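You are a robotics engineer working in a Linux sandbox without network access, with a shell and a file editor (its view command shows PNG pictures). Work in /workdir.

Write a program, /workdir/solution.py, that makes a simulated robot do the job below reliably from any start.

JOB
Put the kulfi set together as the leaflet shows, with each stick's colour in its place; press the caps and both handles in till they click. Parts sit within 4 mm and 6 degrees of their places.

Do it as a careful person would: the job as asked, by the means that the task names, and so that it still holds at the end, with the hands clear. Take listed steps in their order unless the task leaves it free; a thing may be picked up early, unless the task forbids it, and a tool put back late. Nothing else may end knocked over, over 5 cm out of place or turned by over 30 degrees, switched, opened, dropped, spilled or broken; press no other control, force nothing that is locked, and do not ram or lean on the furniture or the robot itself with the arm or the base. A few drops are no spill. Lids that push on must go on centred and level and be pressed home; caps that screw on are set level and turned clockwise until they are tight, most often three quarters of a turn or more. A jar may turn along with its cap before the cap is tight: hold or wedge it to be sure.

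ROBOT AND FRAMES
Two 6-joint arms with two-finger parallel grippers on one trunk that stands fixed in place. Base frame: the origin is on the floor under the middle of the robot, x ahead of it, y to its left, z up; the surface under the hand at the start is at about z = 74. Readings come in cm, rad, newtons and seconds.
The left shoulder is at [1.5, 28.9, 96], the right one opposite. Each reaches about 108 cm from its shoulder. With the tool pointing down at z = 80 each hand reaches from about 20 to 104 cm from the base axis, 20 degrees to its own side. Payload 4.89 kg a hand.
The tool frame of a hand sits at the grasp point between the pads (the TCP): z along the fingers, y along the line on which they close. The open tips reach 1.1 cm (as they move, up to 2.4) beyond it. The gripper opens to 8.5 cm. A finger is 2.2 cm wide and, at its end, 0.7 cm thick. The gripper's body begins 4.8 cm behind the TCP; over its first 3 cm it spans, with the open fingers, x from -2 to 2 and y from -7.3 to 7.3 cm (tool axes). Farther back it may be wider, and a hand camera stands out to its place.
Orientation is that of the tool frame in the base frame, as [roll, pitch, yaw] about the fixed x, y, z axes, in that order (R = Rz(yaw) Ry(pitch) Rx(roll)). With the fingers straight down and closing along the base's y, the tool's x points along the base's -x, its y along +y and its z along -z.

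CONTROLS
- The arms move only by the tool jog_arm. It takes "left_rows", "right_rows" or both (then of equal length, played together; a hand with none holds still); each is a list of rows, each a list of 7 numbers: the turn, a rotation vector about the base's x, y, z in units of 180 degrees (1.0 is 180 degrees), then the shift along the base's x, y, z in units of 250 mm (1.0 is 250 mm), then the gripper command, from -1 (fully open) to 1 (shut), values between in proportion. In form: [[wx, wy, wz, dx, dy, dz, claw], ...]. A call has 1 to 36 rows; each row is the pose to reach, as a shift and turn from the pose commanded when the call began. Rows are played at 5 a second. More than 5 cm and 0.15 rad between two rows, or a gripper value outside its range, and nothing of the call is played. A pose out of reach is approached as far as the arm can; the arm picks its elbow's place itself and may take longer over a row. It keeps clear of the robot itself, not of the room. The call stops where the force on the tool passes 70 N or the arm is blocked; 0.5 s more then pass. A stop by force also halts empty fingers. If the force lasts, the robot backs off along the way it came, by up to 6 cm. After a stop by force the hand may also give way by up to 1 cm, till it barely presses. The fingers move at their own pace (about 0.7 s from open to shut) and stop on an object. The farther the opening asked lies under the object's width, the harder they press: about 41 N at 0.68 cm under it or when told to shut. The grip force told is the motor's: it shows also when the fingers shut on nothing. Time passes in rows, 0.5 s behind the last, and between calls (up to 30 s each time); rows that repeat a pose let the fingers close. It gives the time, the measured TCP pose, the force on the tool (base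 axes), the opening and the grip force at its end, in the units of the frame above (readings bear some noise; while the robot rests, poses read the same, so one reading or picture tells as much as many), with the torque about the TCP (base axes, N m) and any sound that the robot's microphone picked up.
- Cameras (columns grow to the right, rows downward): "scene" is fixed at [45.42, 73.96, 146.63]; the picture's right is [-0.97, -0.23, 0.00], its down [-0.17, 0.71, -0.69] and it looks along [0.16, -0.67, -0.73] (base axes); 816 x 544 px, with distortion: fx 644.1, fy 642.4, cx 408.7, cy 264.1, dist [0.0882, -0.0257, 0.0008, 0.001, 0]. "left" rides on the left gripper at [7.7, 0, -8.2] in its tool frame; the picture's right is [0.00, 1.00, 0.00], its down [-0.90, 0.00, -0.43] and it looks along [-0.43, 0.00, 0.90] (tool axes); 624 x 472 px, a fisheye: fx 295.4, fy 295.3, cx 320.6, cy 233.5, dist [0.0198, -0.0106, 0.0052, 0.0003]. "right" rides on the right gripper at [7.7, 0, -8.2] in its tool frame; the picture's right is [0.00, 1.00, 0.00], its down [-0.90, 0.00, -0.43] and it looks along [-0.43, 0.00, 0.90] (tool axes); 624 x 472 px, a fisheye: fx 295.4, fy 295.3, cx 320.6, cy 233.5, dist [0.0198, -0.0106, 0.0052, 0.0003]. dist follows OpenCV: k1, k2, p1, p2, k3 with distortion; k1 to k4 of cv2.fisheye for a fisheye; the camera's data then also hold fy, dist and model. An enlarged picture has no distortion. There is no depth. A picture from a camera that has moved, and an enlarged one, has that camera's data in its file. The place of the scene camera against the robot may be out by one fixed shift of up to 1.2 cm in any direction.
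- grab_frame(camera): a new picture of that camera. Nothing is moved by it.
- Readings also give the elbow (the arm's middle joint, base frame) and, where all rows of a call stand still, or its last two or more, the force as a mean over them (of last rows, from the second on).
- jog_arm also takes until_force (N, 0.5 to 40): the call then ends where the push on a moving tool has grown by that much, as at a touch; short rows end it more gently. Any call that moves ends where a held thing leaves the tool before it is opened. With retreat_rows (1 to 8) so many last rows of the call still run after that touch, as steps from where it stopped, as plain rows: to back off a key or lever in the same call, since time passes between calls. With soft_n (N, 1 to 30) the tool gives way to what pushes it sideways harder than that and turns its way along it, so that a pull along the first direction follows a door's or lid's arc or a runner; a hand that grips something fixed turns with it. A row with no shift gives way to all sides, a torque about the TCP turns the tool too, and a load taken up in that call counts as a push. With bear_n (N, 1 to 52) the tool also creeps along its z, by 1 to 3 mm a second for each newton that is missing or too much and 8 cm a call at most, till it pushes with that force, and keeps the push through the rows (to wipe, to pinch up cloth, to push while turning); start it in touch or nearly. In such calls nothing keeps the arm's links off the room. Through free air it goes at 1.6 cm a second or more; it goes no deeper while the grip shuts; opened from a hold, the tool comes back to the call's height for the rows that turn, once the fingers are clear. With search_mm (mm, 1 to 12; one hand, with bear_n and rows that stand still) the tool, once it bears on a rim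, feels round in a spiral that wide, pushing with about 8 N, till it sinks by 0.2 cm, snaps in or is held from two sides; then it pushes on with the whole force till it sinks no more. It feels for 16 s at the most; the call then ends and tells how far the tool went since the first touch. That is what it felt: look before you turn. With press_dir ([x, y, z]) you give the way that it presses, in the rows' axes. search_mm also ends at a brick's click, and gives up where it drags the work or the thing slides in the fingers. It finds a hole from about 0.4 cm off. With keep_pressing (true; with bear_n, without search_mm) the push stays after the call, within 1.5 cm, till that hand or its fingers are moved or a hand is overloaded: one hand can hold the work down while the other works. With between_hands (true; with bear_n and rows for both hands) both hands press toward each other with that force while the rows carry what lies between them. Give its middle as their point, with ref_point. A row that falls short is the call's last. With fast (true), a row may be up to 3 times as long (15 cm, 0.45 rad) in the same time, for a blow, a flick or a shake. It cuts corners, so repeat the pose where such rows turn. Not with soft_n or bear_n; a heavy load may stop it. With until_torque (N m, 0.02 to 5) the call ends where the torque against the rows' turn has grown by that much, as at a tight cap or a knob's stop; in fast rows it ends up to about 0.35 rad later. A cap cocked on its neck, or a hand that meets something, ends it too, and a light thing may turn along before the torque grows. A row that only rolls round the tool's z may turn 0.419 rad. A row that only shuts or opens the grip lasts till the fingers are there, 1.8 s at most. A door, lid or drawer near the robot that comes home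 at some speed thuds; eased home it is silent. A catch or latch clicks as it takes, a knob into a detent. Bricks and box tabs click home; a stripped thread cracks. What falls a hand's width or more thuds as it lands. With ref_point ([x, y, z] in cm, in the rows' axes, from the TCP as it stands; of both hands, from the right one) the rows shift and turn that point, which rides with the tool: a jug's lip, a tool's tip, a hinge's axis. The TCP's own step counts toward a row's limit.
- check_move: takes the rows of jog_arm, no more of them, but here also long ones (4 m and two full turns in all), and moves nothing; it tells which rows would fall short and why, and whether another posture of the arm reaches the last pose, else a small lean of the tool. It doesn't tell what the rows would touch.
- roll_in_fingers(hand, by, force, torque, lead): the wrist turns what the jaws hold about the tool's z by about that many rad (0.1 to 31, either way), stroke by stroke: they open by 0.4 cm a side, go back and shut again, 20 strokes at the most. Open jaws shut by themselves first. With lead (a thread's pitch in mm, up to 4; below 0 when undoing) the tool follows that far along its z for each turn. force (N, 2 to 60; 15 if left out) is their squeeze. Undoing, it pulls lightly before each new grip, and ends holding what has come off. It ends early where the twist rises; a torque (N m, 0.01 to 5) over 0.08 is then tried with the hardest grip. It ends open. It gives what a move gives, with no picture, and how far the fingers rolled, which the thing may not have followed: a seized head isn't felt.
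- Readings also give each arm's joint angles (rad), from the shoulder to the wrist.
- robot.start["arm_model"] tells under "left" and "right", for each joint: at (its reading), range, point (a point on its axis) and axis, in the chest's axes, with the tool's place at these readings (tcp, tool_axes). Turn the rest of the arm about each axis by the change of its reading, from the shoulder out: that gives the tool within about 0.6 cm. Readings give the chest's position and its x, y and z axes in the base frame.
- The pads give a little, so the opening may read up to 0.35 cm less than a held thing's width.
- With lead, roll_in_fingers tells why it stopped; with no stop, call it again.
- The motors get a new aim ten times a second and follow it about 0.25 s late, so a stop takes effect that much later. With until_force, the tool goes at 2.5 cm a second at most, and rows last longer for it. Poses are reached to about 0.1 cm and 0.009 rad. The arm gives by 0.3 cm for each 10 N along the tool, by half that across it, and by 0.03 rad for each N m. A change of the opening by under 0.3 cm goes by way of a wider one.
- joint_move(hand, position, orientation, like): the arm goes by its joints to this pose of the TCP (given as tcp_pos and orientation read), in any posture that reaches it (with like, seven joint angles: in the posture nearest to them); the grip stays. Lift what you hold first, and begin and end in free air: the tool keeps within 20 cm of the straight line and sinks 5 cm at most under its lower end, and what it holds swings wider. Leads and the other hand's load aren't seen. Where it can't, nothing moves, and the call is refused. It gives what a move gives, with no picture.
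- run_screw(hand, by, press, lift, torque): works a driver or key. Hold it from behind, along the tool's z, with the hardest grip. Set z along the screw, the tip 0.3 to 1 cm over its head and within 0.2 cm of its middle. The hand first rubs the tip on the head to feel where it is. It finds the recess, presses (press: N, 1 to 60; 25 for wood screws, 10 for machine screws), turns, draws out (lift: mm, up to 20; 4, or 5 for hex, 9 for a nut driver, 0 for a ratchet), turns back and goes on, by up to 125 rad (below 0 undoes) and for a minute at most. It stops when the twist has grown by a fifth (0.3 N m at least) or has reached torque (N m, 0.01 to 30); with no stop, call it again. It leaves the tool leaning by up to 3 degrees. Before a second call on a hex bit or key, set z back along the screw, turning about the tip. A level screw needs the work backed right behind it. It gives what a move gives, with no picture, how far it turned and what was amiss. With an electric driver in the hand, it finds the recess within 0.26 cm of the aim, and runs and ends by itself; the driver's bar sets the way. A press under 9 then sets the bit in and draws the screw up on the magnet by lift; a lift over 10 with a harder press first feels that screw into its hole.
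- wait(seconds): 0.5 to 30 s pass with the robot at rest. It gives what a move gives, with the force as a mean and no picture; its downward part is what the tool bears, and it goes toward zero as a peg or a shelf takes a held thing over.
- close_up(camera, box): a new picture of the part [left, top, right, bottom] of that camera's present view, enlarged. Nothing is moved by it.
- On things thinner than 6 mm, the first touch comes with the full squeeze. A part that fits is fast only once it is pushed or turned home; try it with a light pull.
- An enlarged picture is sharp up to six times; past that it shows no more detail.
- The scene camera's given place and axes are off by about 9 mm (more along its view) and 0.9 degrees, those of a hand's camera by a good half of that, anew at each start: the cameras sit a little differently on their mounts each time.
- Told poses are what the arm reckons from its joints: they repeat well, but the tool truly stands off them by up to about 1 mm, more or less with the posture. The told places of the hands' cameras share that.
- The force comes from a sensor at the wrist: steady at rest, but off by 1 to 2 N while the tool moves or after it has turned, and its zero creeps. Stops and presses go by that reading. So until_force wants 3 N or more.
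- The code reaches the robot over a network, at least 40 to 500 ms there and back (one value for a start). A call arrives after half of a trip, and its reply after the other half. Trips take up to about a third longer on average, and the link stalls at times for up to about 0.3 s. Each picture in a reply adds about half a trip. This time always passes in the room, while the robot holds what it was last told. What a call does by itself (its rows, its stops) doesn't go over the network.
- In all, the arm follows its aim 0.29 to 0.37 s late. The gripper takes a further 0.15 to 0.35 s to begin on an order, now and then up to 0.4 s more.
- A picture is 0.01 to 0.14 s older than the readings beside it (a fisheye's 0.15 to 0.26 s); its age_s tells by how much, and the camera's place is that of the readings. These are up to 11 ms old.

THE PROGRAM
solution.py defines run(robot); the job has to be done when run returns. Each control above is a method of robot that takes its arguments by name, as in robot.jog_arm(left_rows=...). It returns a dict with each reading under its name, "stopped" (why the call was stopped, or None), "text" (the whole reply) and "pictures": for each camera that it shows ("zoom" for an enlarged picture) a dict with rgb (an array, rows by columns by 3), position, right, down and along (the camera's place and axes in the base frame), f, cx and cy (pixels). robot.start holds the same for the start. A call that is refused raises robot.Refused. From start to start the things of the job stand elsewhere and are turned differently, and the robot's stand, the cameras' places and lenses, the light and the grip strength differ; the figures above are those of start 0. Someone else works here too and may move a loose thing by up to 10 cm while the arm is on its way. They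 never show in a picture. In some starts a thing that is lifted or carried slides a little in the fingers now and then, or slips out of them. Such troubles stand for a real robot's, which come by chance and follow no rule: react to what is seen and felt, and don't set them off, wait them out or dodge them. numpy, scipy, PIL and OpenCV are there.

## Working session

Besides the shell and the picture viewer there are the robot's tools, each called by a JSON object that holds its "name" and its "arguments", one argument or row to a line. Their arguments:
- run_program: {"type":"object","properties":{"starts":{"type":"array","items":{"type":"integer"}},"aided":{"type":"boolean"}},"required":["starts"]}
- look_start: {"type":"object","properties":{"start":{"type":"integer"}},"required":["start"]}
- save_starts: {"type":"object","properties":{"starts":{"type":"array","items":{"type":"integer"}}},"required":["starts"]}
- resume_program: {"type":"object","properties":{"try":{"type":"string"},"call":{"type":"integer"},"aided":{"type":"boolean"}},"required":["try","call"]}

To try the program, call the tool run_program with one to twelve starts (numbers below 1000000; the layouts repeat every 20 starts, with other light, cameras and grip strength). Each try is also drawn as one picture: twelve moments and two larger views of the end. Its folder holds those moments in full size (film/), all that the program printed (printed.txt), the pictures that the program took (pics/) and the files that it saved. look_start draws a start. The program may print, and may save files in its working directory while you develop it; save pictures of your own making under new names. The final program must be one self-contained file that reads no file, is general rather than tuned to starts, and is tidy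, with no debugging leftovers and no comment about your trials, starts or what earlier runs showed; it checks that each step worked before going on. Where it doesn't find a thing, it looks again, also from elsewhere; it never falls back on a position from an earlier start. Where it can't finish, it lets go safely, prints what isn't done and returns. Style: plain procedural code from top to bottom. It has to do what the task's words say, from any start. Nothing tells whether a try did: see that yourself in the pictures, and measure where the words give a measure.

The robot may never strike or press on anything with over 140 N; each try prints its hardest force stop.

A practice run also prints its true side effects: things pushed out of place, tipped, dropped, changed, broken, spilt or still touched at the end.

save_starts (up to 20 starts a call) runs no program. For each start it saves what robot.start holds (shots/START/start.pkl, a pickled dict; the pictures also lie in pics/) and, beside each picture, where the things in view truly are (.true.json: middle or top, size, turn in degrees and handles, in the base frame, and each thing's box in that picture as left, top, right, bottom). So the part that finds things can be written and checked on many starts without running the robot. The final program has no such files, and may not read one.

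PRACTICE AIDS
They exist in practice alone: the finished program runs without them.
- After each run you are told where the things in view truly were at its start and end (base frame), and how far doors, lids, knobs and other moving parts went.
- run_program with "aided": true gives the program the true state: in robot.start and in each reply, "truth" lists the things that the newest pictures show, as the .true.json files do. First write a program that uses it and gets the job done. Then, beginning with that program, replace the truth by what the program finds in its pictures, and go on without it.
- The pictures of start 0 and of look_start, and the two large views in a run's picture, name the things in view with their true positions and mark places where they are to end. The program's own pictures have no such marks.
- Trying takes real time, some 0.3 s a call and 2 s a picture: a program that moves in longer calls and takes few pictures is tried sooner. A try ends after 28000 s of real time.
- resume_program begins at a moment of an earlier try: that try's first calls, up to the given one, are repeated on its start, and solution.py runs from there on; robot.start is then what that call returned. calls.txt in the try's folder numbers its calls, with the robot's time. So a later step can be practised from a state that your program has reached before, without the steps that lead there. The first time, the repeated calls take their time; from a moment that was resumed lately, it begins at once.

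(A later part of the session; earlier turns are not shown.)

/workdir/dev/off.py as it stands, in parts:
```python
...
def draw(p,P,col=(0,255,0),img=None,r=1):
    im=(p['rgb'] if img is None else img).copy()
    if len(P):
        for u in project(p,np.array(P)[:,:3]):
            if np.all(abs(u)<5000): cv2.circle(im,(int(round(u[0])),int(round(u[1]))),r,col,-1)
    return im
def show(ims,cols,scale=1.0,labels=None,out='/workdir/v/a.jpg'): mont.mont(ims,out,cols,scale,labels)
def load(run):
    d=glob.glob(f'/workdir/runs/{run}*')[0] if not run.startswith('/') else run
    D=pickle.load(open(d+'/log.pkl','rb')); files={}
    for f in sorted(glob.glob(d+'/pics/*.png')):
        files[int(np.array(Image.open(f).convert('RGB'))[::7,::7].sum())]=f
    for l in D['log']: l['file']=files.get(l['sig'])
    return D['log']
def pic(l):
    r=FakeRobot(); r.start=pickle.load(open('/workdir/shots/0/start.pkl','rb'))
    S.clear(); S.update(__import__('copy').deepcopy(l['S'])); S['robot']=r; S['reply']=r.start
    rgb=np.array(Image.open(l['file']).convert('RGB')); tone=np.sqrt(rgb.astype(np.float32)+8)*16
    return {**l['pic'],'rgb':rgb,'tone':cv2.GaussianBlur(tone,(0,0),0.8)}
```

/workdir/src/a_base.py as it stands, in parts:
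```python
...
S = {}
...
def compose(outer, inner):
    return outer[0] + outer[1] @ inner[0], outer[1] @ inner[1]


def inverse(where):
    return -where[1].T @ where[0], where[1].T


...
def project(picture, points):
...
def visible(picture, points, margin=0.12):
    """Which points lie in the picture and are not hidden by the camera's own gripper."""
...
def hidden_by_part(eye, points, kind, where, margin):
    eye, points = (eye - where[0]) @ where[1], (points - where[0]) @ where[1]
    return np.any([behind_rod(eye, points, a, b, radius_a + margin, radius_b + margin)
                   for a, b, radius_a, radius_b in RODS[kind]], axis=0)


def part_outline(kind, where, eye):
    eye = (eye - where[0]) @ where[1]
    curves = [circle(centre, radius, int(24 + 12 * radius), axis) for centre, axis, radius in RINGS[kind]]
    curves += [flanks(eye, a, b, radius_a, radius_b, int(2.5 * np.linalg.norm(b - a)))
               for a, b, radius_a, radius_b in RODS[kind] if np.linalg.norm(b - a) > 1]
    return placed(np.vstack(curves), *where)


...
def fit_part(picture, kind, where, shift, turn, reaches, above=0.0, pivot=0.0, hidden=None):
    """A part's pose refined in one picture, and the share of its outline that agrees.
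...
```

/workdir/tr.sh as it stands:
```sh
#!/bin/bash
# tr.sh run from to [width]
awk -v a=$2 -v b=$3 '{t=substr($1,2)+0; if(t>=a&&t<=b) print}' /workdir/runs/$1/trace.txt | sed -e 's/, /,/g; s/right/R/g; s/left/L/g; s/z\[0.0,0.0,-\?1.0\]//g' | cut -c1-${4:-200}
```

{"name": "run_program", "arguments": {
  "starts": [0,1,4,7,17,2]
}}

```text
start 0: the program ran to its end; ended at 983 s after 461 calls; force stops 0; side effects: ku bail is still touched; picture: runs/010_start0/film.png
truly, at the start (base frame, cm): kulfi stand middle [59.1, 2.9, 76.8], turned -88.0 degrees; kulfi mould middle [51.2, 42.9, 79.0], turned -87.0 degrees; kulfi stick middle [54.6, -21.1, 79.7], turned -90.0 degrees; kulfi mould middle [51.8, 33.9, 79.0], turned -87.0 degrees; kulfi stick middle [48.1, -15.4, 79.7], turned -90.0 degrees; kulfi mould middle [52.3, 24.9, 79.0], turned -87.0 degrees; kulfi stick middle [48.2, -26.5, 79.7], turned -90.0 degrees; kulfi mould middle [61.2, 43.5, 79.0], turned -87.0 degrees; kulfi stick middle [54.7, -15.4, 79.7], turned -90.0 degrees; kulfi mould middle [61.8, 34.5, 79.0], turned -87.0 degrees; kulfi stick middle [48.2, -21.0, 79.7], turned -90.0 degrees; kulfi mould middle [62.3, 25.5, 79.0], turned -87.0 degrees; kulfi stick middle [54.6, -26.6, 79.7], turned -90.0 degrees; mould cap middle [82.1, -35.1, 75.0], turned -26.0 degrees; mould cap middle [63.1, -27.0, 75.4], turned -90.0 degrees; mould cap middle [62.7, -38.6, 75.4], turned 14.0 degrees
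truly, at the end (base frame, cm): kulfi stand middle [59.1, 2.9, 76.8], turned -88.0 degrees; kulfi mould middle [55.0, 9.3, 79.4], turned -137.0 degrees; kulfi stick middle [62.7, 9.5, 83.5], turned -71.0 degrees; kulfi mould middle [62.8, 3.1, 79.4], turned -149.0 degrees; kulfi stick middle [62.8, 3.1, 83.5], turned -83.0 degrees; kulfi mould middle [55.5, -3.5, 79.4], turned -165.0 degrees; kulfi stick middle [63.1, -3.3, 83.5], turned -113.0 degrees; kulfi mould middle [62.7, 9.5, 79.4], turned -140.0 degrees; kulfi stick middle [55.1, 9.3, 83.5], turned -73.0 degrees; kulfi mould middle [63.1, -3.3, 79.4], turned -151.0 degrees; kulfi stick middle [55.2, 2.9, 83.5], turned -75.0 degrees; kulfi mould middle [55.2, 2.9, 79.4], turned -155.0 degrees; kulfi stick middle [55.5, -3.5, 83.5], turned -75.0 degrees; mould cap middle [62.8, 3.1, 84.2], turned 15.0 degrees; mould cap middle [63.1, -3.3, 84.2], turned -100.0 degrees; mould cap middle [55.2, 2.9, 84.2], turned 143.0 degrees
Not done: 2 of the handles
END sim 983 real 1724 cpu 61 pics 122 [3, 3, 3, 3, 3, 3] []

start 1: the program ran to its end; ended at 989 s after 474 calls; force stops 0; side effects: none; picture: runs/010_start1/film.png
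truly, at the start (base frame, cm): kulfi stand middle [79.7, 3.3, 76.8], turned 101.0 degrees; kulfi mould middle [62.4, 44.8, 79.0], turned -95.0 degrees; kulfi stick middle [64.6, -21.1, 79.7], turned -90.0 degrees; kulfi mould middle [61.7, 35.9, 79.0], turned -95.0 degrees; kulfi stick middle [58.1, -15.4, 79.7], turned -90.0 degrees; kulfi mould middle [61.0, 26.9, 79.0], turned -95.0 degrees; kulfi stick middle [58.2, -26.5, 79.7], turned -90.0 degrees; kulfi mould middle [72.4, 44.0, 79.0], turned -95.0 degrees; kulfi stick middle [64.7, -15.4, 79.7], turned -90.0 degrees; kulfi mould middle [71.7, 35.0, 79.0], turned -95.0 degrees; kulfi stick middle [58.2, -21.0, 79.7], turned -90.0 degrees; kulfi mould middle [70.9, 26.1, 79.0], turned -95.0 degrees; kulfi stick middle [64.6, -26.6, 79.7], turned -90.0 degrees; mould cap middle [60.7, 8.7, 75.0], turned -97.0 degrees; mould cap middle [71.4, -32.8, 75.4], turned -40.0 degrees; mould cap middle [92.5, -33.8, 75.0], turned -145.0 degrees
truly, at the end (base frame, cm): kulfi stand middle [79.7, 3.4, 76.8], turned 101.0 degrees; kulfi mould middle [83.5, 4.0, 79.4], turned -119.0 degrees; kulfi stick middle [83.5, 4.1, 83.5], turned -78.0 degrees; kulfi mould middle [76.1, 2.7, 79.4], turned -127.0 degrees; kulfi stick middle [82.2, 10.3, 83.5], turned -83.0 degrees; kulfi mould middle [84.8, -2.2, 79.4], turned -143.0 degrees; kulfi stick middle [74.9, 8.9, 83.5], turned -33.0 degrees; kulfi mould middle [74.8, 9.0, 79.4], turned -137.0 degrees; kulfi stick middle [84.8, -2.3, 83.5], turned -87.0 degrees; kulfi mould middle [82.3, 10.3, 79.4], turned -147.0 degrees; kulfi stick middle [77.3, -3.6, 83.5], turned -83.0 degrees; kulfi mould middle [77.3, -3.6, 79.4], turned -139.0 degrees; kulfi stick middle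 [76.0, 2.7, 83.5], turned -87.0 degrees; mould cap middle [84.8, -2.2, 84.2], turned -84.0 degrees; mould cap middle [74.8, 9.0, 84.2], turned 146.0 degrees; mould cap middle [82.3, 10.3, 84.2], turned -93.0 degrees
The kulfi set is put together.
END sim 989 real 1830 cpu 70 pics 133 [3, 3, 3, 3, 3, 3] [0, 1]

start 4: the program ran to its end; ended at 976 s after 530 calls; force stops 0; side effects: ku bail is still touched; picture: runs/010_start4/film.png
truly, at the start (base frame, cm): kulfi stand middle [49.1, -1.0, 76.8], turned -150.0 degrees; kulfi mould middle [47.0, 37.9, 79.0], turned -86.0 degrees; kulfi stick middle [49.6, -25.9, 79.7], turned -90.0 degrees; kulfi mould middle [47.7, 28.9, 79.0], turned -86.0 degrees; kulfi stick middle [43.1, -20.6, 79.7], turned -90.0 degrees; kulfi mould middle [48.3, 20.0, 79.0], turned -86.0 degrees; kulfi stick middle [43.0, -31.5, 79.7], turned -90.0 degrees; kulfi mould middle [57.0, 38.6, 79.0], turned -86.0 degrees; kulfi stick middle [49.6, -20.6, 79.7], turned -90.0 degrees; kulfi mould middle [57.6, 29.7, 79.0], turned -86.0 degrees; kulfi stick middle [43.0, -26.0, 79.7], turned -90.0 degrees; kulfi mould middle [58.3, 20.7, 79.0], turned -86.0 degrees; kulfi stick middle [49.6, -31.4, 79.7], turned -90.0 degrees; mould cap middle [67.3, -22.6, 75.4], turned -49.0 degrees; mould cap middle [68.5, -5.7, 75.0], turned -134.0 degrees; mould cap middle [51.9, -54.5, 75.0], turned 124.0 degrees
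truly, at the end (base frame, cm): kulfi stand middle [49.1, -1.0, 76.8], turned -150.0 degrees; kulfi mould middle [41.7, -0.8, 79.4], turned -142.0 degrees; kulfi stick middle [56.6, -1.1, 83.5], turned -65.0 degrees; kulfi mould middle [45.6, -7.4, 79.4], turned -159.0 degrees; kulfi stick middle [51.0, -4.2, 83.5], turned -80.0 degrees; kulfi mould middle [47.2, 2.3, 79.4], turned -165.0 degrees; kulfi stick middle [45.5, -7.5, 83.5], turned -28.0 degrees; kulfi mould middle [52.8, 5.6, 79.4], turned -148.0 degrees; kulfi stick middle [52.8, 5.6, 83.5], turned -71.0 degrees; kulfi mould middle [56.6, -1.0, 79.4], turned -157.0 degrees; kulfi stick middle [47.2, 2.2, 83.5], turned -67.0 degrees; kulfi mould middle [51.1, -4.2, 79.4], turned -166.0 degrees; kulfi stick middle [41.7, -0.9, 83.5], turned -72.0 degrees; mould cap middle [41.7, -0.8, 84.2], turned -3.0 degrees; mould cap middle [52.8, 5.6, 84.2], turned -119.0 degrees; mould cap middle [45.6, -7.4, 84.2], turned -179.0 degrees
Not done: 2 of the handles
END sim 976 real 1776 cpu 61 pics 144 [3, 3, 3, 3, 3, 3] []

start 7: the program ran to its end; ended at 938 s after 460 calls; force stops 0; side effects: ku bail is still touched; picture: runs/010_start7/film.png
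truly, at the start (base frame, cm): kulfi stand middle [65.1, -7.5, 76.8], turned -90.0 degrees; kulfi mould middle [56.9, 34.1, 79.0], turned -96.0 degrees; kulfi stick middle [59.6, -31.1, 79.7], turned -90.0 degrees; kulfi mould middle [55.9, 25.2, 79.0], turned -96.0 degrees; kulfi stick middle [53.1, -25.4, 79.7], turned -90.0 degrees; kulfi mould middle [54.9, 16.2, 79.0], turned -96.0 degrees; kulfi stick middle [53.2, -36.5, 79.7], turned -90.0 degrees; kulfi mould middle [66.8, 33.0, 79.0], turned -96.0 degrees; kulfi stick middle [59.7, -25.4, 79.7], turned -90.0 degrees; kulfi mould middle [65.8, 24.1, 79.0], turned -96.0 degrees; kulfi stick middle [53.2, -31.0, 79.7], turned -90.0 degrees; kulfi mould middle [64.8, 15.1, 79.0], turned -96.0 degrees; kulfi stick middle [59.6, -36.6, 79.7], turned -90.0 degrees; mould cap middle [52.5, -3.0, 75.0], turned 98.0 degrees; mould cap middle [66.4, -25.4, 75.4], turned -17.0 degrees; mould cap middle [71.9, -56.8, 75.0], turned -126.0 degrees
truly, at the end (base frame, cm): kulfi stand middle [65.1, -7.5, 76.8], turned -90.0 degrees; kulfi mould middle [61.3, -7.4, 79.4], turned -143.0 degrees; kulfi stick middle [61.3, -7.5, 83.5], turned -70.0 degrees; kulfi mould middle [68.9, -1.1, 79.4], turned -161.0 degrees; kulfi stick middle [68.9, -7.4, 83.5], turned -80.0 degrees; kulfi mould middle [69.0, -7.4, 79.4], turned -157.0 degrees; kulfi stick middle [61.4, -1.0, 83.5], turned -31.0 degrees; kulfi mould middle [61.4, -1.0, 79.4], turned -145.0 degrees; kulfi stick middle [69.0, -13.9, 83.5], turned -83.0 degrees; kulfi mould middle [68.9, -13.8, 79.4], turned -153.0 degrees; kulfi stick middle [68.9, -1.0, 83.5], turned -70.0 degrees; kulfi mould middle [61.3, -13.8, 79.4], turned -154.0 degrees; kulfi stick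 middle [61.3, -13.8, 83.5], turned -92.0 degrees; mould cap middle [68.9, -13.8, 84.2], turned 112.0 degrees; mould cap middle [61.3, -13.8, 84.2], turned -87.0 degrees; mould cap middle [61.3, -7.4, 84.2], turned -14.0 degrees
Not done: 2 of the handles
END sim 938 real 1725 cpu 63 pics 122 [3, 3, 3, 3, 3, 3] []

start 17: the program ran to its end; ended at 894 s after 515 calls; force stops 0; side effects: ku bail is still touched; picture: runs/010_start17/film.png
truly, at the start (base frame, cm): kulfi stand middle [77.2, -1.1, 76.8], turned -93.0 degrees; kulfi mould middle [64.4, 37.8, 79.0], turned -90.0 degrees; kulfi stick middle [68.4, -30.5, 79.7], turned -88.0 degrees; kulfi mould middle [64.4, 28.8, 79.0], turned -90.0 degrees; kulfi stick middle [61.7, -25.0, 79.7], turned -88.0 degrees; kulfi mould middle [64.4, 19.8, 79.0], turned -90.0 degrees; kulfi stick middle [62.2, -36.2, 79.7], turned -88.0 degrees; kulfi mould middle [74.4, 37.8, 79.0], turned -90.0 degrees; kulfi stick middle [68.2, -24.8, 79.7], turned -88.0 degrees; kulfi mould middle [74.4, 28.8, 79.0], turned -90.0 degrees; kulfi stick middle [62.0, -30.6, 79.7], turned -88.0 degrees; kulfi mould middle [74.4, 19.8, 79.0], turned -90.0 degrees; kulfi stick middle [68.6, -36.0, 79.7], turned -88.0 degrees; mould cap middle [78.6, -23.4, 75.4], turned -77.0 degrees; mould cap middle [92.0, -31.4, 75.0], turned 179.0 degrees; mould cap middle [75.5, -37.5, 75.4], turned -119.0 degrees
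truly, at the end (base frame, cm): kulfi stand middle [77.2, -1.3, 76.8], turned -93.0 degrees; kulfi mould middle [73.2, -7.5, 79.4], turned -144.0 degrees; kulfi stick middle [73.5, -1.1, 83.5], turned -78.0 degrees; kulfi mould middle [73.4, -1.1, 79.4], turned -156.0 degrees; kulfi stick middle [80.9, -1.5, 83.5], turned -124.0 degrees; kulfi mould middle [81.0, -1.5, 79.4], turned -163.0 degrees; kulfi stick middle [80.7, -7.8, 83.5], turned -39.0 degrees; kulfi mould middle [81.4, 4.9, 79.4], turned -152.0 degrees; kulfi stick middle [77.8, 1.7, 81.8], turned 150.0 degrees; kulfi mould middle [73.7, 5.3, 79.4], turned -164.0 degrees; kulfi stick middle [81.4, 4.9, 83.5], turned -65.0 degrees; kulfi mould middle [80.7, -7.8, 79.4], turned -155.0 degrees; kulfi stick middle [73.2, -7.4, 83.5], turned -89.0 degrees; mould cap middle [73.2, -7.5, 84.2], turned 55.0 degrees; mould cap middle [81.4, 4.9, 84.2], turned -157.0 degrees; mould cap middle [78.4, 1.7, 81.7], turned 47.0 degrees
Not done: 2 of the handles
END sim 894 real 1833 cpu 66 pics 138 [3, 3, 3, 3, 3, 3] []

start 2: the program ran to its end; ended at 866 s after 480 calls; force stops 0; side effects: ku bail is still touched; picture: runs/010_start2/film.png
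truly, at the start (base frame, cm): kulfi stand middle [65.1, 6.4, 76.8], turned 175.0 degrees; kulfi mould middle [51.3, 46.1, 79.0], turned -96.0 degrees; kulfi stick middle [54.6, -21.1, 79.7], turned -90.0 degrees; kulfi mould middle [50.4, 37.1, 79.0], turned -96.0 degrees; kulfi stick middle [48.1, -15.4, 79.7], turned -90.0 degrees; kulfi mould middle [49.5, 28.2, 79.0], turned -96.0 degrees; kulfi stick middle [48.2, -26.5, 79.7], turned -90.0 degrees; kulfi mould middle [61.2, 45.1, 79.0], turned -96.0 degrees; kulfi stick middle [54.6, -15.4, 79.7], turned -90.0 degrees; kulfi mould middle [60.3, 36.1, 79.0], turned -96.0 degrees; kulfi stick middle [48.2, -21.0, 79.7], turned -90.0 degrees; kulfi mould middle [59.5, 27.2, 79.0], turned -96.0 degrees; kulfi stick middle [54.6, -26.6, 79.7], turned -90.0 degrees; mould cap middle [72.6, -7.0, 75.0], turned -70.0 degrees; mould cap middle [43.3, -5.4, 75.0], turned 38.0 degrees; mould cap middle [61.1, -33.9, 75.4], turned 71.0 degrees
truly, at the end (base frame, cm): kulfi stand middle [65.1, 6.4, 76.8], turned 175.0 degrees; kulfi mould middle [65.4, 10.2, 79.4], turned -129.0 degrees; kulfi stick middle [65.4, 10.2, 83.5], turned -76.0 degrees; kulfi mould middle [71.2, 2.0, 79.4], turned -161.0 degrees; kulfi stick middle [58.9, 10.8, 83.5], turned -78.0 degrees; kulfi mould middle [58.9, 10.7, 79.4], turned -149.0 degrees; kulfi stick middle [58.3, 3.3, 83.5], turned -107.0 degrees; kulfi mould middle [64.9, 2.6, 79.4], turned -130.0 degrees; kulfi stick middle [71.7, 9.8, 83.5], turned -80.0 degrees; kulfi mould middle [58.4, 3.3, 79.4], turned -140.0 degrees; kulfi stick middle [67.8, 6.8, 81.8], turned -176.0 degrees; kulfi mould middle [71.7, 9.8, 79.4], turned -153.0 degrees; kulfi stick middle [64.8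, 2.6, 83.5], turned -64.0 degrees; mould cap middle [58.9, 10.7, 84.2], turned -83.0 degrees; mould cap middle [67.8, 7.1, 81.7], turned 38.0 degrees; mould cap middle [58.4, 3.3, 84.2], turned -32.0 degrees
Not done: 2 of the handles
END sim 866 real 1681 cpu 69 pics 129 [3, 3, 3, 3, 3, 3] []
```

```bash
cd /workdir && cat dev/trace_names.txt; ./tr.sh 010_start1 880 1000 230 | grep -v "choose_yaw"; echo; ./tr.sh 010_start0 860 930 230 | grep -v "choose_yaw"
```

```text
fit_mount find_plan find_tray survey look_again take pick_up measure_hold hand_over track_stand find_seat insert put_in check_seated fit_next choose_yaw
[884 #421] take (R handle ([61.85,-37.65,74.35] ) 1.37) -> True {handle ([-0.04,0.0,12.52] z[-0.0,-0.006,-1.0]) 1.35}
[886 #422] pick_up (R {handle ([61.69,-37.75,74.35] ) 0.64} {0.07 0.45 0.45 0.82 0.82 1.20 1.20 0.45 0.60 0.60 0.91 0.90 1.26 1.91 0.82 0.91 1.41 1.14 2.16 1.43 5.56 2.70 1.81 4.78 1.43 12.32 12.89}) -> True 
[890 #424] track_stand (R <pic 118>) -> True [79.89,3.29,1.75]
[890 #425] measure_hold (R <pic 119>) -> 0.70 {handle ([-1.3,-0.68,14.66] z[-0.004,0.052,-0.999]) 1.35}
[890 #425] find_seat (<pic 119> handle 0 [81.9,-7.53,74.75]) -> ([81.89,-7.43,74.75] 0.58) 
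[894 #427] measure_hold (R <pic 120>) -> 0.65 {handle ([-1.94,-0.58,13.3] z[0.108,0.043,-0.993]) 1.35}
[894 #427] find_seat (<pic 120> handle 0 [81.89,-7.43,74.75]) -> ([81.81,-7.42,74.75] 0.46) 
[907 #433] insert (R [81.81,-7.42,74.75] 0.18 False) -> (-0.57 False) 
[912 #436] track_stand (R <pic 121>) -> True [79.87,3.28,1.75]
[912 #437] measure_hold (R <pic 122>) -> 0.72 {handle ([-1.02,-0.62,12.15] z[0.09,0.044,-0.995]) 1.35}
[912 #437] find_seat (<pic 122> handle 0 [81.88,-7.53,74.75]) -> ([81.84,-7.44,74.75] 0.40) 
[916 #439] measure_hold (R <pic 123>) -> 0.69 {handle ([-0.86,-0.63,12.16] z[0.075,0.044,-0.996]) 1.35}
[916 #439] find_seat (<pic 123> handle 0 [81.84,-7.44,74.75]) -> ([81.94,-7.41,74.75] 0.48) 
[921 #441] JOG R [81.91,-7.23,90.48] F [-0.6,0.6,0.1] o 1.35 []
[921 #441] insert (R [81.94,-7.41,74.75] 0.18 False) -> (3.53 False) 
[925 #444] track_stand (R <pic 124>) -> True [79.89,3.3,1.75]
[925 #445] measure_hold (R <pic 125>) -> 0.67 {handle ([-0.71,-0.67,12.16] z[0.065,0.046,-0.997]) 1.35}
[925 #445] find_seat (<pic 125> handle 0 [81.9,-7.52,74.75]) -> ([81.84,-7.41,74.75] 0.66) 
[928 #447] measure_hold (R <pic 126>) -> 0.68 {handle ([-0.62,-0.69,12.16] z[0.06,0.046,-0.997]) 1.35}
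[928 #447] find_seat (<pic 126> handle 0 [81.84,-7.41,74.75]) -> ([81.86,-7.4,74.75] 0.45) 
[933 #449] JOG R [81.95,-7.26,90.48] F [-0.4,0.1,0.3] o 1.35 []
[941 #450] JOG R [82.04,-7.25,87.24] F [-0.7,-0.6,0.4] o 1.35 ['the R tool went since the first touch: [0.08,0.02,-3.24]','heard: snap','stopped in row 3 (R hand): it sank and bears again,or is held from two sides; the commanded p
[943 #451] JOG R [81.96,-7.13,87.67] F [0.0,-0.2,-0.9] o 1.35 ['heard: pop']
[945 #452] JOG R [81.97,-7.26,87.23] F [-0.9,-2.6,-1.1] o 1.35 ['heard: snap']
[945 #452] insert (R [81.86,-7.4,74.75] 0.18 True) -> (0.28 True) 
[949 #454] put_in (R 0) -> True 
[949 #455] check_seated (R handle 0) -> (0.65 [0.083,0.045,-0.084] [-0.009,0.005,1.0]) 
[949 #455] fit_next (handle 0) -> True 
[953 #457] look_again (R {handle ([61.67,-32.19,74.35] ) 0.56}) -> {handle ([61.79,-32.28,74.35] ) 0.57} 
[961 #460] take (R handle ([61.79,-32.28,74.35] ) 1.37) -> True {handle ([1.63,0.0,12.35] z[-0.148,0.002,-0.989]) 1.35}
[963 #461] pick_up (R {handle ([61.67,-32.19,74.35] ) 0.56} {inf inf inf 0.89 inf 1.27 inf 0.52 0.68 inf 0.99 inf 2.00 inf 0.89 1.50 0.97 2.26 1.18 5.67 inf 2.77 4.87 1.86 12.43 1.46 12.96}) -> True 
[967 #462] JOG R [77.51,13.62,102.34] F [-0.1,0.2,-0.6] o 1.35 ['R hand out of reach,approached as far as the arm can: row 14 (row 14: joint 3 at its end (1 is at the shoulder); short by 0.5 cm and 0.0 rad)']
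[967 #463] track_stand (R <pic 129>) -> True [79.88,3.24,1.76]
[967 #464] measure_hold (R <pic 130>) -> 0.55 {handle ([1.62,-0.74,13.77] z[-0.262,0.065,-0.963]) 1.35}
[967 #464] find_seat (<pic 130> handle 1 [77.82,14.05,74.75]) -> ([77.79,14.2,74.75] 0.39) 
[972 #466] measure_hold (R <pic 131>) -> 0.68 {handle ([1.73,-0.67,11.75] z[-0.201,0.053,-0.978]) 1.35}
[972 #466] find_seat (<pic 131> handle 1 [77.79,14.2,74.75]) -> ([77.74,14.35,74.75] 0.45) 
[981 #470] JOG R [77.15,14.23,87.24] F [2.7,0.5,-0.6] o 1.35 ['heard: snap']
[981 #470] insert (R [77.74,14.35,74.75] 0.19 False) -> (0.61 True) 
[985 #472] put_in (R 1) -> True 
[985 #473] check_seated (R handle 1) -> (0.74 [-0.077,0.046,-0.074] [-0.005,0.004,1.0]) 
[985 #473] fit_next (handle 1) -> True 

[868 #401] insert (R [58.75,13.82,74.75] 0.02 False) -> (-0.64 False) 
[873 #404] track_stand (R <pic 107>) -> True [58.91,2.84,-1.54]
[873 #405] measure_hold (R <pic 108>) -> 0.73 {handle ([-4.17,-0.65,13.74] z[0.234,0.049,-0.971]) 1.37}
[873 #405] find_seat (<pic 108> handle 0 [58.62,13.83,74.75]) -> ([58.38,13.79,74.75] 0.36) 
[877 #407] measure_hold (R <pic 109>) -> 0.71 {handle ([-4.21,-0.62,13.74] z[0.236,0.048,-0.97]) 1.37}
[877 #407] find_seat (<pic 109> handle 0 [58.38,13.79,74.75]) -> ([58.43,13.73,74.75] 0.36) 
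[890 #413] insert (R [58.43,13.73,74.75] 0.03 False) -> (-0.65 False) 
[896 #416] track_stand (R <pic 110>) -> True [58.89,2.85,-1.55]
[896 #417] measure_hold (R <pic 111>) -> 0.79 {handle ([-3.1,-0.49,11.73] z[0.223,0.036,-0.974]) 1.37}
[896 #417] find_seat (<pic 111> handle 0 [58.62,13.85,74.75]) -> ([58.59,13.95,74.75] 0.50) 
[899 #419] measure_hold (R <pic 112>) -> 0.61 {handle ([-3.02,-0.3,11.75] z[0.217,0.019,-0.976]) 1.37}
[899 #419] find_seat (<pic 112> handle 0 [58.59,13.95,74.75]) -> ([58.59,13.95,74.75] 0.25) 
[909 #423] JOG R [58.15,14.03,87.89] F [-0.1,0.0,0.1] o 1.37 []
[909 #423] insert (R [58.59,13.95,74.75] 0.02 True) -> (1.01 False) 
[914 #426] track_stand (R <pic 113>) -> True [58.9,2.83,-1.55]
[914 #427] measure_hold (R <pic 114>) -> 0.66 {handle ([-3.9,-0.25,12.94] z[0.215,0.017,-0.977]) 1.37}
[914 #427] find_seat (<pic 114> handle 0 [58.64,13.83,74.75]) -> ([58.64,13.83,74.75] 0.33) 
[918 #429] measure_hold (R <pic 115>) -> 0.73 {handle ([-3.05,-0.82,13.63] z[0.149,0.066,-0.987]) 1.37}
[918 #429] find_seat (<pic 115> handle 0 [58.64,13.83,74.75]) -> ([58.74,13.61,74.75] 0.67) 
```

```bash
cd /workdir && python3 -c "
from PIL import Image
im=Image.open('runs/010_start1/film.png'); print(im.size); im.thumbnail((1500,1500)); im.convert('RGB').save('v/a.jpg',quality=85)"; ls runs/010_start1 runs/010_start1/film
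```

```text
(1280, 1000)
runs/010_start1:
calls.txt
film
film.png
log.pkl
pics
printed.txt
solution.py
trace.txt

runs/010_start1/film:
00_0s.png
01_46s.png
02_85s.png
03_122s.png
04_178s.png
05_252s.png
06_316s.png
07_437s.png
08_604s.png
09_747s.png
10_876s.png
11_989s.png
```

```bash
cd /workdir && cat > dev/t11.py <<'E'
exec(open('/workdir/dev/off.py').read())
L=load('010_start1')
ims=[]
for k in (117,119,120,131):
    p=pic(L[k]); print(k,L[k]['who'][:3],p['rgb'].shape)
    ims.append(p['rgb'])
show(ims,2,1.2)
E
python3 dev/t11.py
```

```text
117 ['close_view', 'view_load', 'put_in'] (624, 624, 3)
119 ['close_view', 'look_again', 'g'] (624, 624, 3)
120 ['close_view', 'put_in', 'g'] (624, 624, 3)
131 ['close_view', 'view_load', 'put_in'] (624, 624, 3)
```

View /workdir/v/a.jpg

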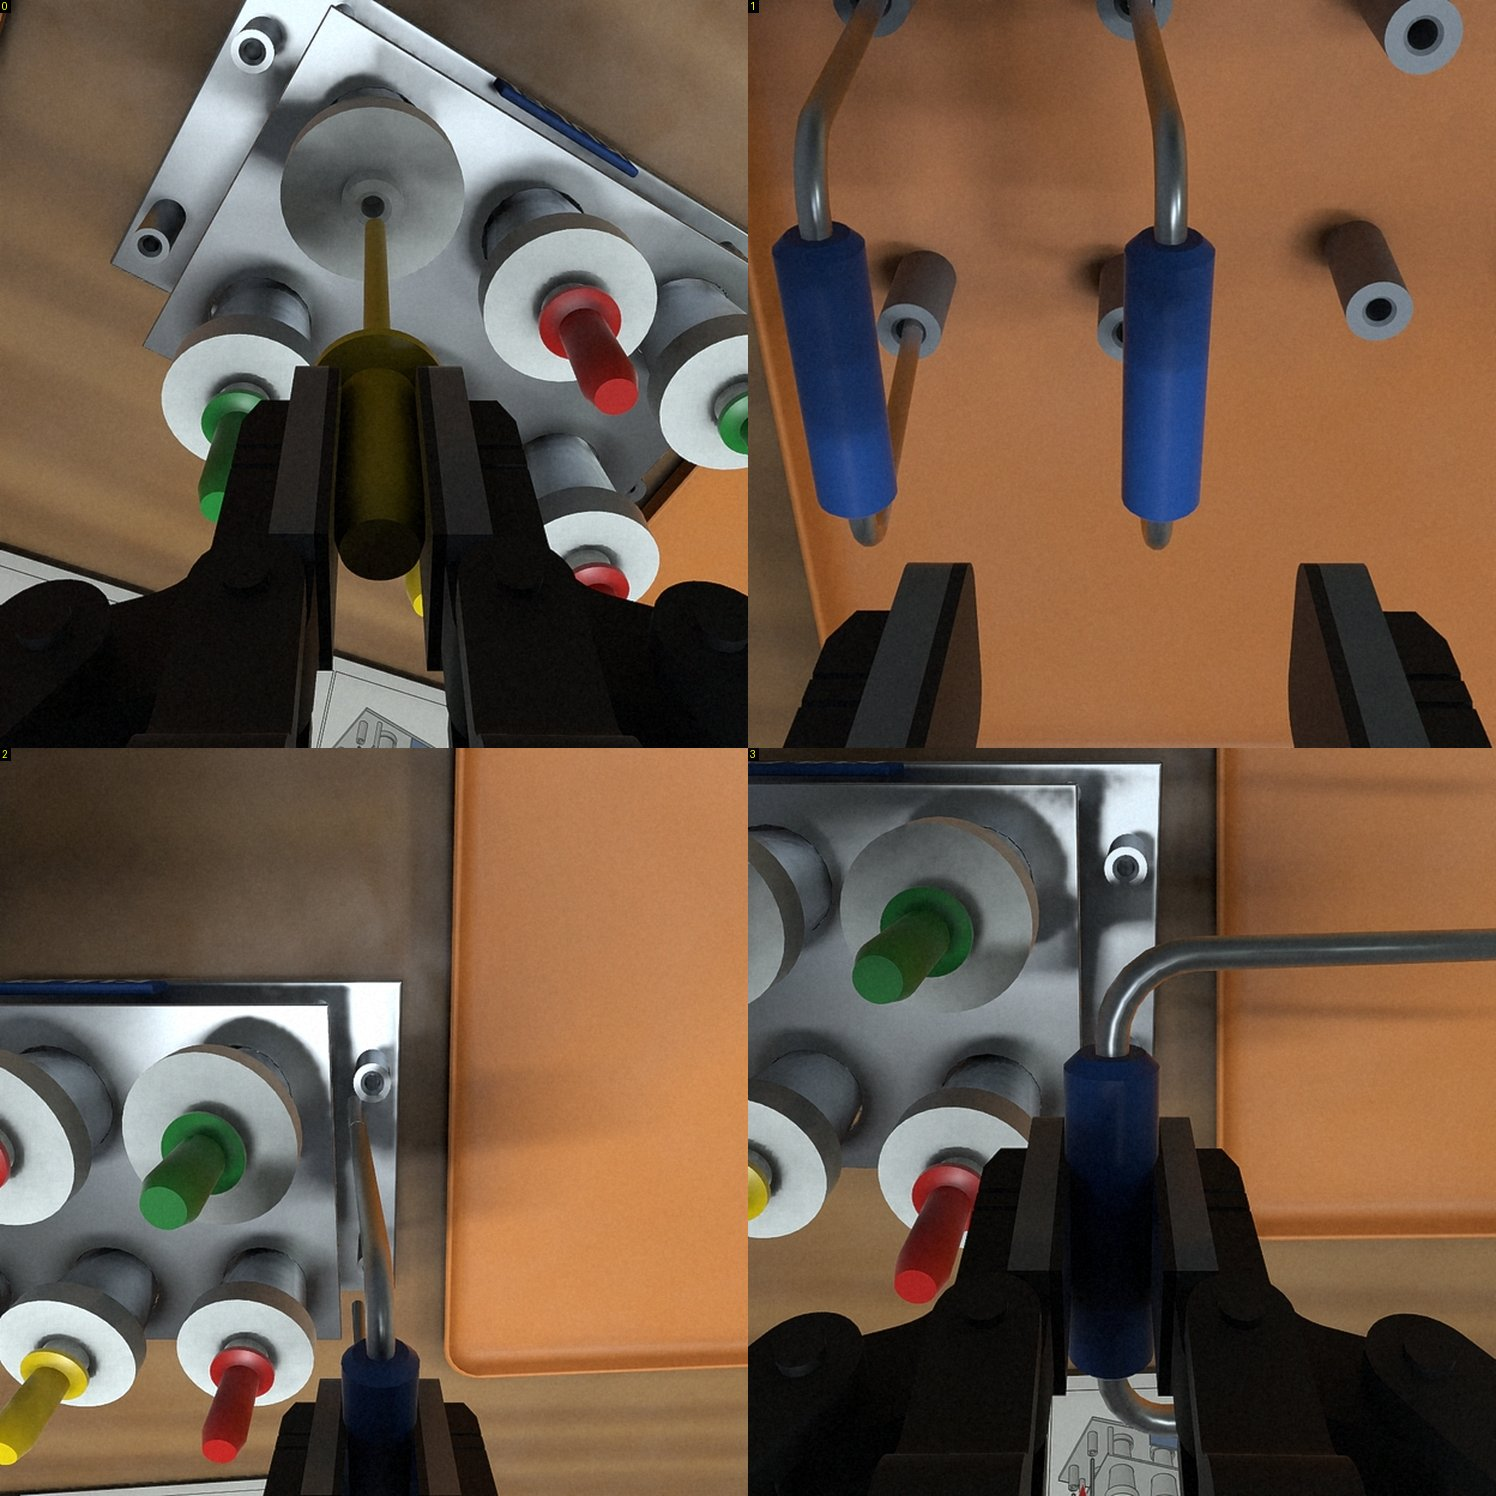

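```bash
cd /workdir && sed -i "s#glob.glob(f'/workdir/runs/{run}\*')\[0\]#f'/workdir/runs/{run}'#" dev/off.py && grep -n "runs/" dev/off.py && cat > dev/t11.py <<'E'
exec(open('/workdir/dev/off.py').read())
ims=[]
for run in ('010_start1','010_start0','010_start7','010_start2'):
    L=load(run)
    k=[i for i,l in enumerate(L) if l['S']['load']['right'] and l['S']['load']['right']['kind']=='handle' and 'view_load' in l['who']][0]
    p=pic(L[k]); S['reply']={**S['reply'],**L[k]['reply']}
    w=compose(p['tool'],S['load']['right']['hold'])
    w2,sh=fit_part(p,'handle',w,(0.0,0.05,0.0),(0.06,0,0),(0.5,0.4,0.25,0.15,0.1),pivot=11.5)
    print(run,k,sh,compose(inverse(p['tool']),w2))
    o=part_outline('handle',w2,p['eye']); o=o[visible(p,o[:,:3])&~hidden_by_part(p['eye'],o[:,:3],'handle',w2,-0.015)]
    big={**p,'rgb':cv2.resize(p['rgb'],None,fx=2,fy=2,interpolation=cv2.INTER_CUBIC),'f':p['f']*2,'cx':p['cx']*2+.5,'cy':p['cy']*2+.5}
    big.pop('fy',None)
    im=draw(big,o,r=1); u=int(project(big,w2[0]+w2[1][:,2]*11.5)[0,0])
    ims.append(np.clip((im[:,u-190:u+190]/255.)**0.7*255,0,255).astype(np.uint8))
show(ims,4,1.0)
E
python3 dev/t11.py
```

```text
25:    d=f'/workdir/runs/{run}' if not run.startswith('/') else run
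010_start1 119 0.7292187809944153 (array([-0.033, -0.73 , 12.5  ]), array([[-1.   , -0.006, -0.   ],
       [-0.006,  0.999,  0.054],
       [ 0.   ,  0.054, -0.999]]))
010_start0 105 0.30131417512893677 (array([ 0.042,  0.376, 12.45 ]), array([[-1.   , -0.004, -0.004],
       [-0.004,  0.999, -0.034],
       [ 0.004, -0.034, -0.999]]))
010_start7 105 0.5671474933624268 (array([ 0.046,  0.49 , 12.509]), array([[-1.   ,  0.005, -0.   ],
       [ 0.005,  0.999, -0.048],
       [-0.   , -0.048, -0.999]]))
010_start2 112 0.437839537858963 (array([ 0.036,  0.04 , 12.516]), array([[-1.   ,  0.001, -0.002],
       [ 0.001,  1.   , -0.001],
       [ 0.002, -0.001, -1.   ]]))
```

View /workdir/v/a.jpg

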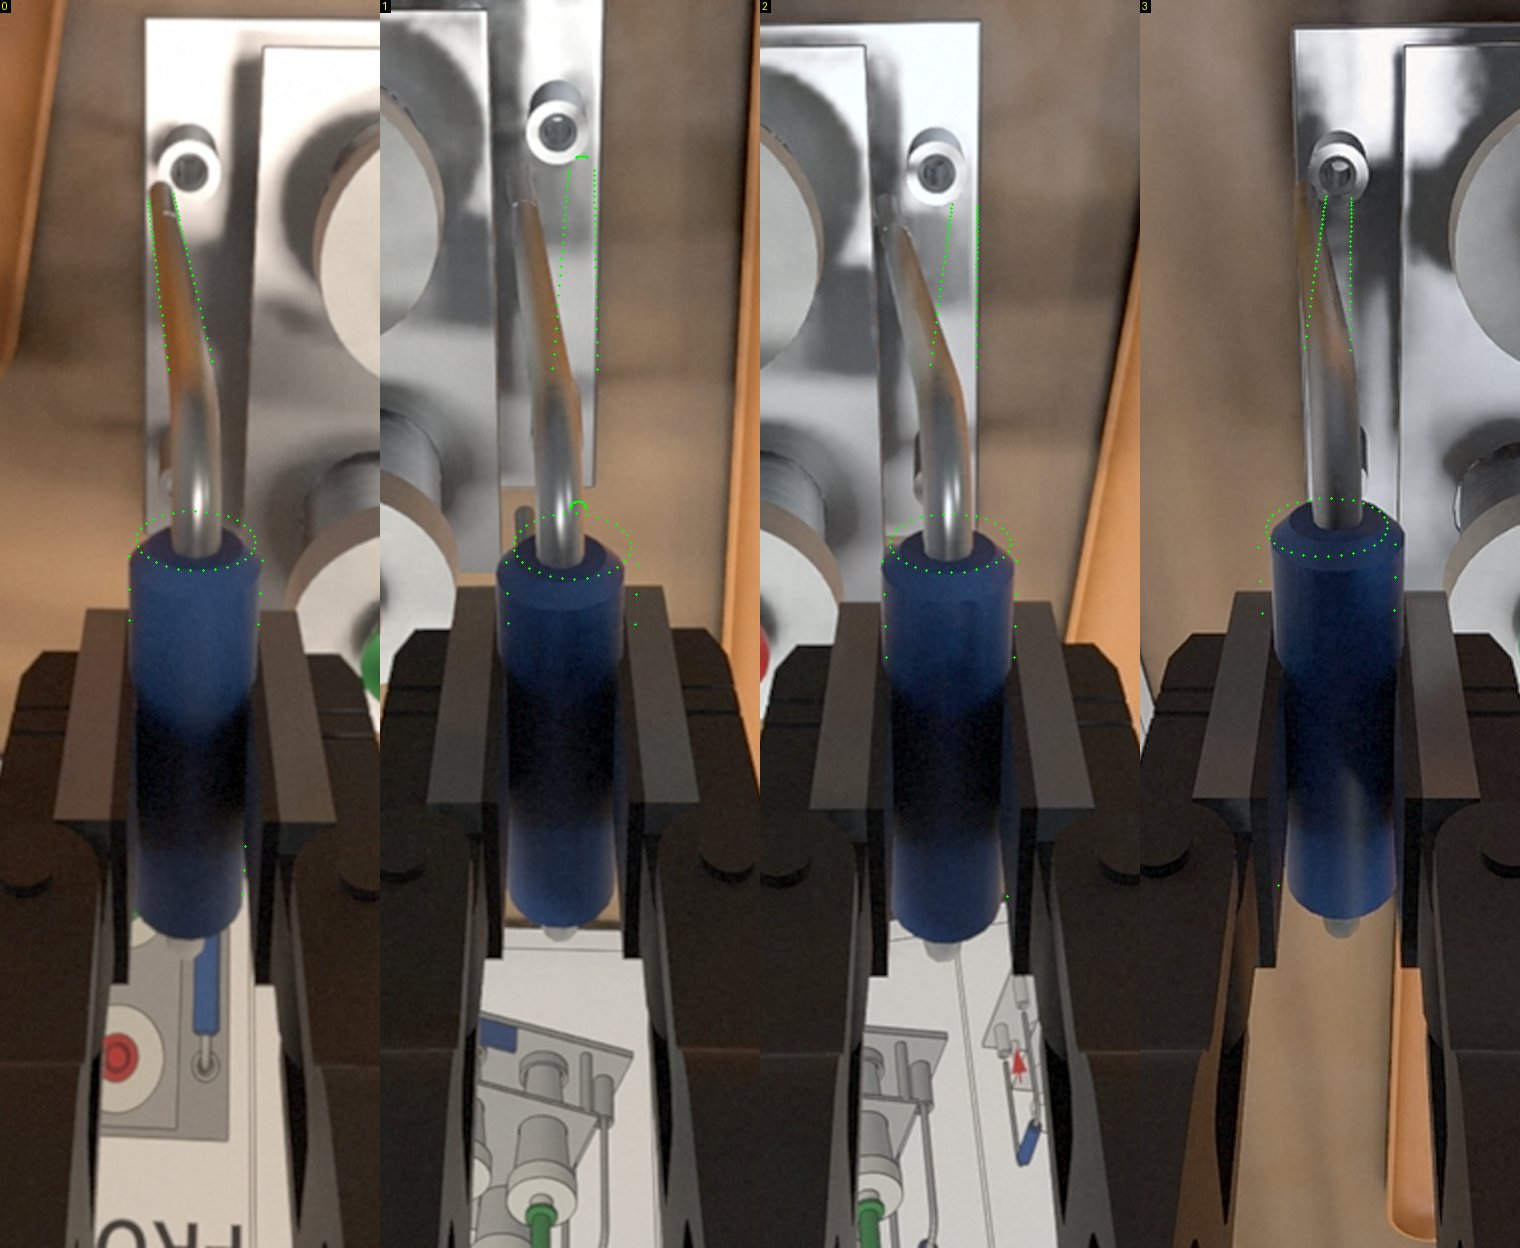

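```bash
cd /workdir && for s in 0 1 2 4 7 17; do echo "== $s"; grep "check_seated\|insert" runs/010_start$s/trace.txt | sed -e 's/, /,/g; s/right/R/g' | awk '/insert/{i=$(NF-1) $NF; t=$1; n++} /check_seated/{ if (n>1 || $8+0<0.75 || 1) printf "%s %s%s n%d %s %s %s\n", t,$5,$6,n,i,$8,$9; n=0}' | paste - - | cut -c1-170; done
```

```text
== 0
[121 mould0) n1 (0.17False) (0.89 [0.072,0.053,-0.055]	[180 mould1) n1 (0.11False) (0.90 [0.031,0.119,-0.091]
[238 mould3) n1 (0.11False) (0.89 [0.05,0.058,-0.073]	[295 mould2) n1 (0.13False) (0.89 [0.029,0.126,-0.067]
[353 mould4) n1 (0.05False) (0.89 [-0.006,0.069,-0.06]	[411 mould5) n1 (0.00False) (0.97 [0.099,0.097,-0.046]
[442 cap0) n1 (-0.05True) (0.77 [0.059,0.09,-0.172]	[474 cap1) n1 (-0.06True) (0.79 [0.002,0.102,-0.149]
[505 cap3) n1 (-0.05True) (0.76 [0.002,0.025,-0.164]	[539 cap2) n1 (-0.02True) (0.79 [-0.013,0.173,-0.15]
[573 cap4) n1 (-0.11True) (0.73 [-0.01,0.102,-0.148]	[606 cap5) n1 (0.08True) (0.82 [0.113,0.089,-0.116]
[644 stick0) n1 (-0.01False) (0.96 [0.071,-0.009,-0.02]	[680 stick1) n1 (-0.01False) (0.92 [-0.04,-0.045,-0.006]
[717 stick3) n1 (-0.01False) (0.98 [0.051,0.064,-0.015]	[754 stick2) n1 (-0.01False) (0.93 [-0.006,-0.025,-0.047]
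[791 stick4) n1 (0.00False) (0.93 [-0.006,0.021,-0.035]	[828 stick5) n1 (-0.04False) (0.90 [0.059,0.039,-0.001]
== 1
[153 mould5) n1 (0.04False) (0.97 [0.163,0.007,-0.023]	[210 mould4) n1 (0.01False) (0.98 [0.117,0.011,-0.012]
[268 mould3) n1 (0.21False) (0.95 [0.151,0.026,-0.01]	[324 mould2) n1 (0.24False) (0.86 [0.08,0.067,0.019]
[380 mould1) n1 (0.10False) (0.97 [0.038,0.122,-0.009]	[437 mould0) n1 (0.22False) (0.97 [0.08,0.078,0.015]
[469 cap5) n1 (-0.02True) (0.81 [-0.042,0.034,0.016]	[500 cap4) n1 (0.02True) (0.77 [0.068,0.016,-0.052]
[530 cap3) n1 (0.04True) (0.80 [0.111,-0.02,-0.047]	[570 cap2) n1 (0.02True) (0.77 [-0.018,0.058,-0.069]
[606 cap1) n1 (0.10True) (0.85 [0.008,0.069,0.009]	[636 cap0) n1 (0.08True) (0.76 [0.013,0.028,-0.047]
[688 stick5) n2 (-0.01False) (0.92 [-0.007,-0.058,-0.003]	[723 stick4) n1 (0.08False) (0.93 [0.032,0.016,0.003]
[758 stick3) n1 (0.05False) (0.91 [0.094,-0.074,0.018]	[796 stick2) n1 (0.03False) (0.92 [0.056,0.016,0.019]
[832 stick1) n1 (0.01False) (0.88 [-0.016,0.101,0.015]	[868 stick0) n1 (0.01False) (0.91 [0.064,0.09,-0.012]
[945 handle0) n3 (0.28True) (0.65 [0.083,0.045,-0.084]	[981 handle1) n1 (0.61True) (0.74 [-0.077,0.046,-0.074]
== 2
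[102 mould3) n1 (-0.13False) (0.89 [-0.079,0.099,-0.06]	[152 mould4) n1 (0.16False) (0.86 [0.111,-0.023,-0.059]
[202 mould0) n1 (0.11False) (0.91 [0.04,0.028,0.069]	[252 mould5) n1 (-0.10False) (0.79 [-0.062,0.006,-0.066]
[302 mould1) n1 (0.01False) (0.84 [0.077,0.051,-0.048]	[351 mould2) n1 (0.08False) (0.78 [0.085,0.036,-0.017]
[380 cap3) n1 (-0.04True) (0.75 [0.011,0.12,-0.155]	[408 cap4) n1 (-0.03True) (0.77 [0.056,-0.014,-0.187]
[434 cap0) n1 (-0.04True) (0.78 [0.095,0.037,-0.172]	[460 cap5) n1 (-0.18True) (0.74 [-0.006,-0.022,-0.175]
[485 cap1) n1 (-0.13True) (0.76 [-0.006,0.12,-0.179]	[514 cap2) n1 (-0.04True) (0.82 [0.071,0.141,-0.169]
[544 stick3) n1 (-0.06False) (0.93 [-0.04,-0.018,-0.006]	[574 stick4) n1 (-0.07False) (0.96 [-0.072,-0.002,-0.018]
[619 stick0) n2 (0.09False) (0.92 [0.08,0.023,-0.021]	[652 stick5) n1 (-0.08False) (0.94 [-0.146,-0.04,0.022]
[683 stick1) n1 (-0.04False) (0.96 [-0.072,-0.038,-0.017]	[727 stick2) n2 (-0.21False) (0.99 [-0.035,0.085,-0.033]
== 4
[108 mould3) n1 (0.03False) (0.82 [0.105,0.084,-0.014]	[203 mould0) n1 (0.22False) (0.90 [0.1,0.057,-0.022]
[264 mould4) n1 (0.23False) (0.92 [0.111,-0.04,0.009]	[321 mould1) n1 (0.07False) (0.95 [0.057,0.035,0.006]
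[391 mould5) n1 (0.19False) (0.83 [0.043,0.088,0.026]	[463 mould2) n1 (0.06False) (0.91 [0.113,0.034,-0.022]
[491 cap3) n1 (0.04True) (0.78 [0.042,0.13,-0.096]	[519 cap0) n1 (0.04True) (0.82 [-0.042,0.008,-0.084]
[549 cap4) n1 (0.01True) (0.75 [0.003,0.061,-0.073]	[577 cap1) n1 (0.02True) (0.77 [0.089,0.09,-0.072]
[605 cap5) n1 (0.00True) (0.75 [0.079,0.113,-0.078]	[635 cap2) n1 (0.13True) (0.82 [0.089,0.07,-0.016]
[667 stick3) n1 (0.00False) (0.81 [0.001,0.101,0.021]	[700 stick0) n1 (0.02False) (0.91 [-0.042,-0.037,0.003]
[733 stick4) n1 (0.02False) (0.96 [-0.018,-0.068,-0.039]	[766 stick1) n1 (0.01False) (0.86 [-0.006,-0.026,-0.008]
[799 stick5) n1 (-0.00False) (0.89 [-0.037,-0.009,-0.01]	[833 stick2) n1 (0.02False) (0.90 [-0.013,0.005,0.003]
== 7
[115 mould0) n1 (0.18False) (0.86 [0.063,0.036,-0.032]	[171 mould1) n1 (0.15False) (0.89 [0.062,0.098,-0.023]
[226 mould2) n1 (0.18False) (0.94 [0.01,0.085,-0.045]	[280 mould3) n1 (0.17False) (0.87 [0.145,0.003,-0.026]
[335 mould4) n1 (0.12False) (0.86 [0.087,0.028,-0.03]	[392 mould5) n1 (0.17False) (0.71 [0.057,0.079,0.001]
[422 cap0) n1 (-0.03True) (0.76 [0.017,0.047,-0.126]	[452 cap1) n1 (-0.01True) (0.73 [0.043,0.13,-0.138]
[480 cap2) n1 (-0.02True) (0.77 [0.066,0.096,-0.136]	[509 cap3) n1 (-0.03True) (0.72 [0.072,0.009,-0.141]
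[543 cap4) n1 (0.03True) (0.82 [0.049,0.074,-0.124]	[574 cap5) n1 (-0.00True) (0.82 [0.092,0.1,-0.099]
[608 stick0) n1 (-0.02False) (0.99 [0.03,0.07,-0.006]	[644 stick1) n1 (-0.05False) (0.92 [0.003,-0.0,-0.001]
[677 stick2) n1 (-0.01False) (0.97 [0.006,-0.023,0.004]	[712 stick3) n1 (0.00False) (0.95 [0.056,0.031,-0.013]
[746 stick4) n1 (0.02False) (0.94 [-0.036,-0.031,-0.033]	[780 stick5) n1 (-0.02False) (0.87 [0.01,0.043,-0.0]
== 17
[97 mould0) n1 (0.24False) (0.90 [0.009,0.085,0.036]	[146 mould1) n1 (0.28False) (0.92 [0.11,-0.021,0.046]
[195 mould3) n1 (0.21False) (0.98 [0.049,0.072,0.028]	[245 mould2) n1 (0.08False) (0.95 [0.046,0.03,0.051]
[293 mould4) n1 (0.19False) (0.98 [-0.009,0.035,0.043]	[341 mould5) n1 (0.14False) (0.94 [0.031,-0.006,0.044]
[367 cap0) n1 (0.05True) (0.79 [0.066,0.061,-0.03]	[395 cap1) n1 (0.03True) (0.80 [0.072,0.008,-0.033]
[428 cap3) n1 (0.03True) (0.76 [0.05,0.088,-0.036]	[455 cap2) n1 (0.05True) (0.80 [0.094,0.095,-0.045]
[529 cap4) n1 (0.20True) (0.82 [0.138,0.121,-0.005]	[572 cap5) n1 (0.05True) (0.74 [0.061,0.02,-0.059]
[602 stick0) n1 (0.07False) (0.91 [-0.004,0.045,0.091]	[632 stick1) n1 (-0.10False) (0.92 [0.076,-0.019,0.065]
[662 stick3) n1 (-0.03False) (0.95 [-0.029,0.124,0.047]	[692 stick2) n1 (0.06False) (0.96 [-0.027,-0.007,0.031]
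[722 stick4) n1 (0.10False) (0.95 [-0.051,0.041,0.047]	[752 stick5) n1 (0.08False) (0.91 [0.077,0.017,0.083]
```

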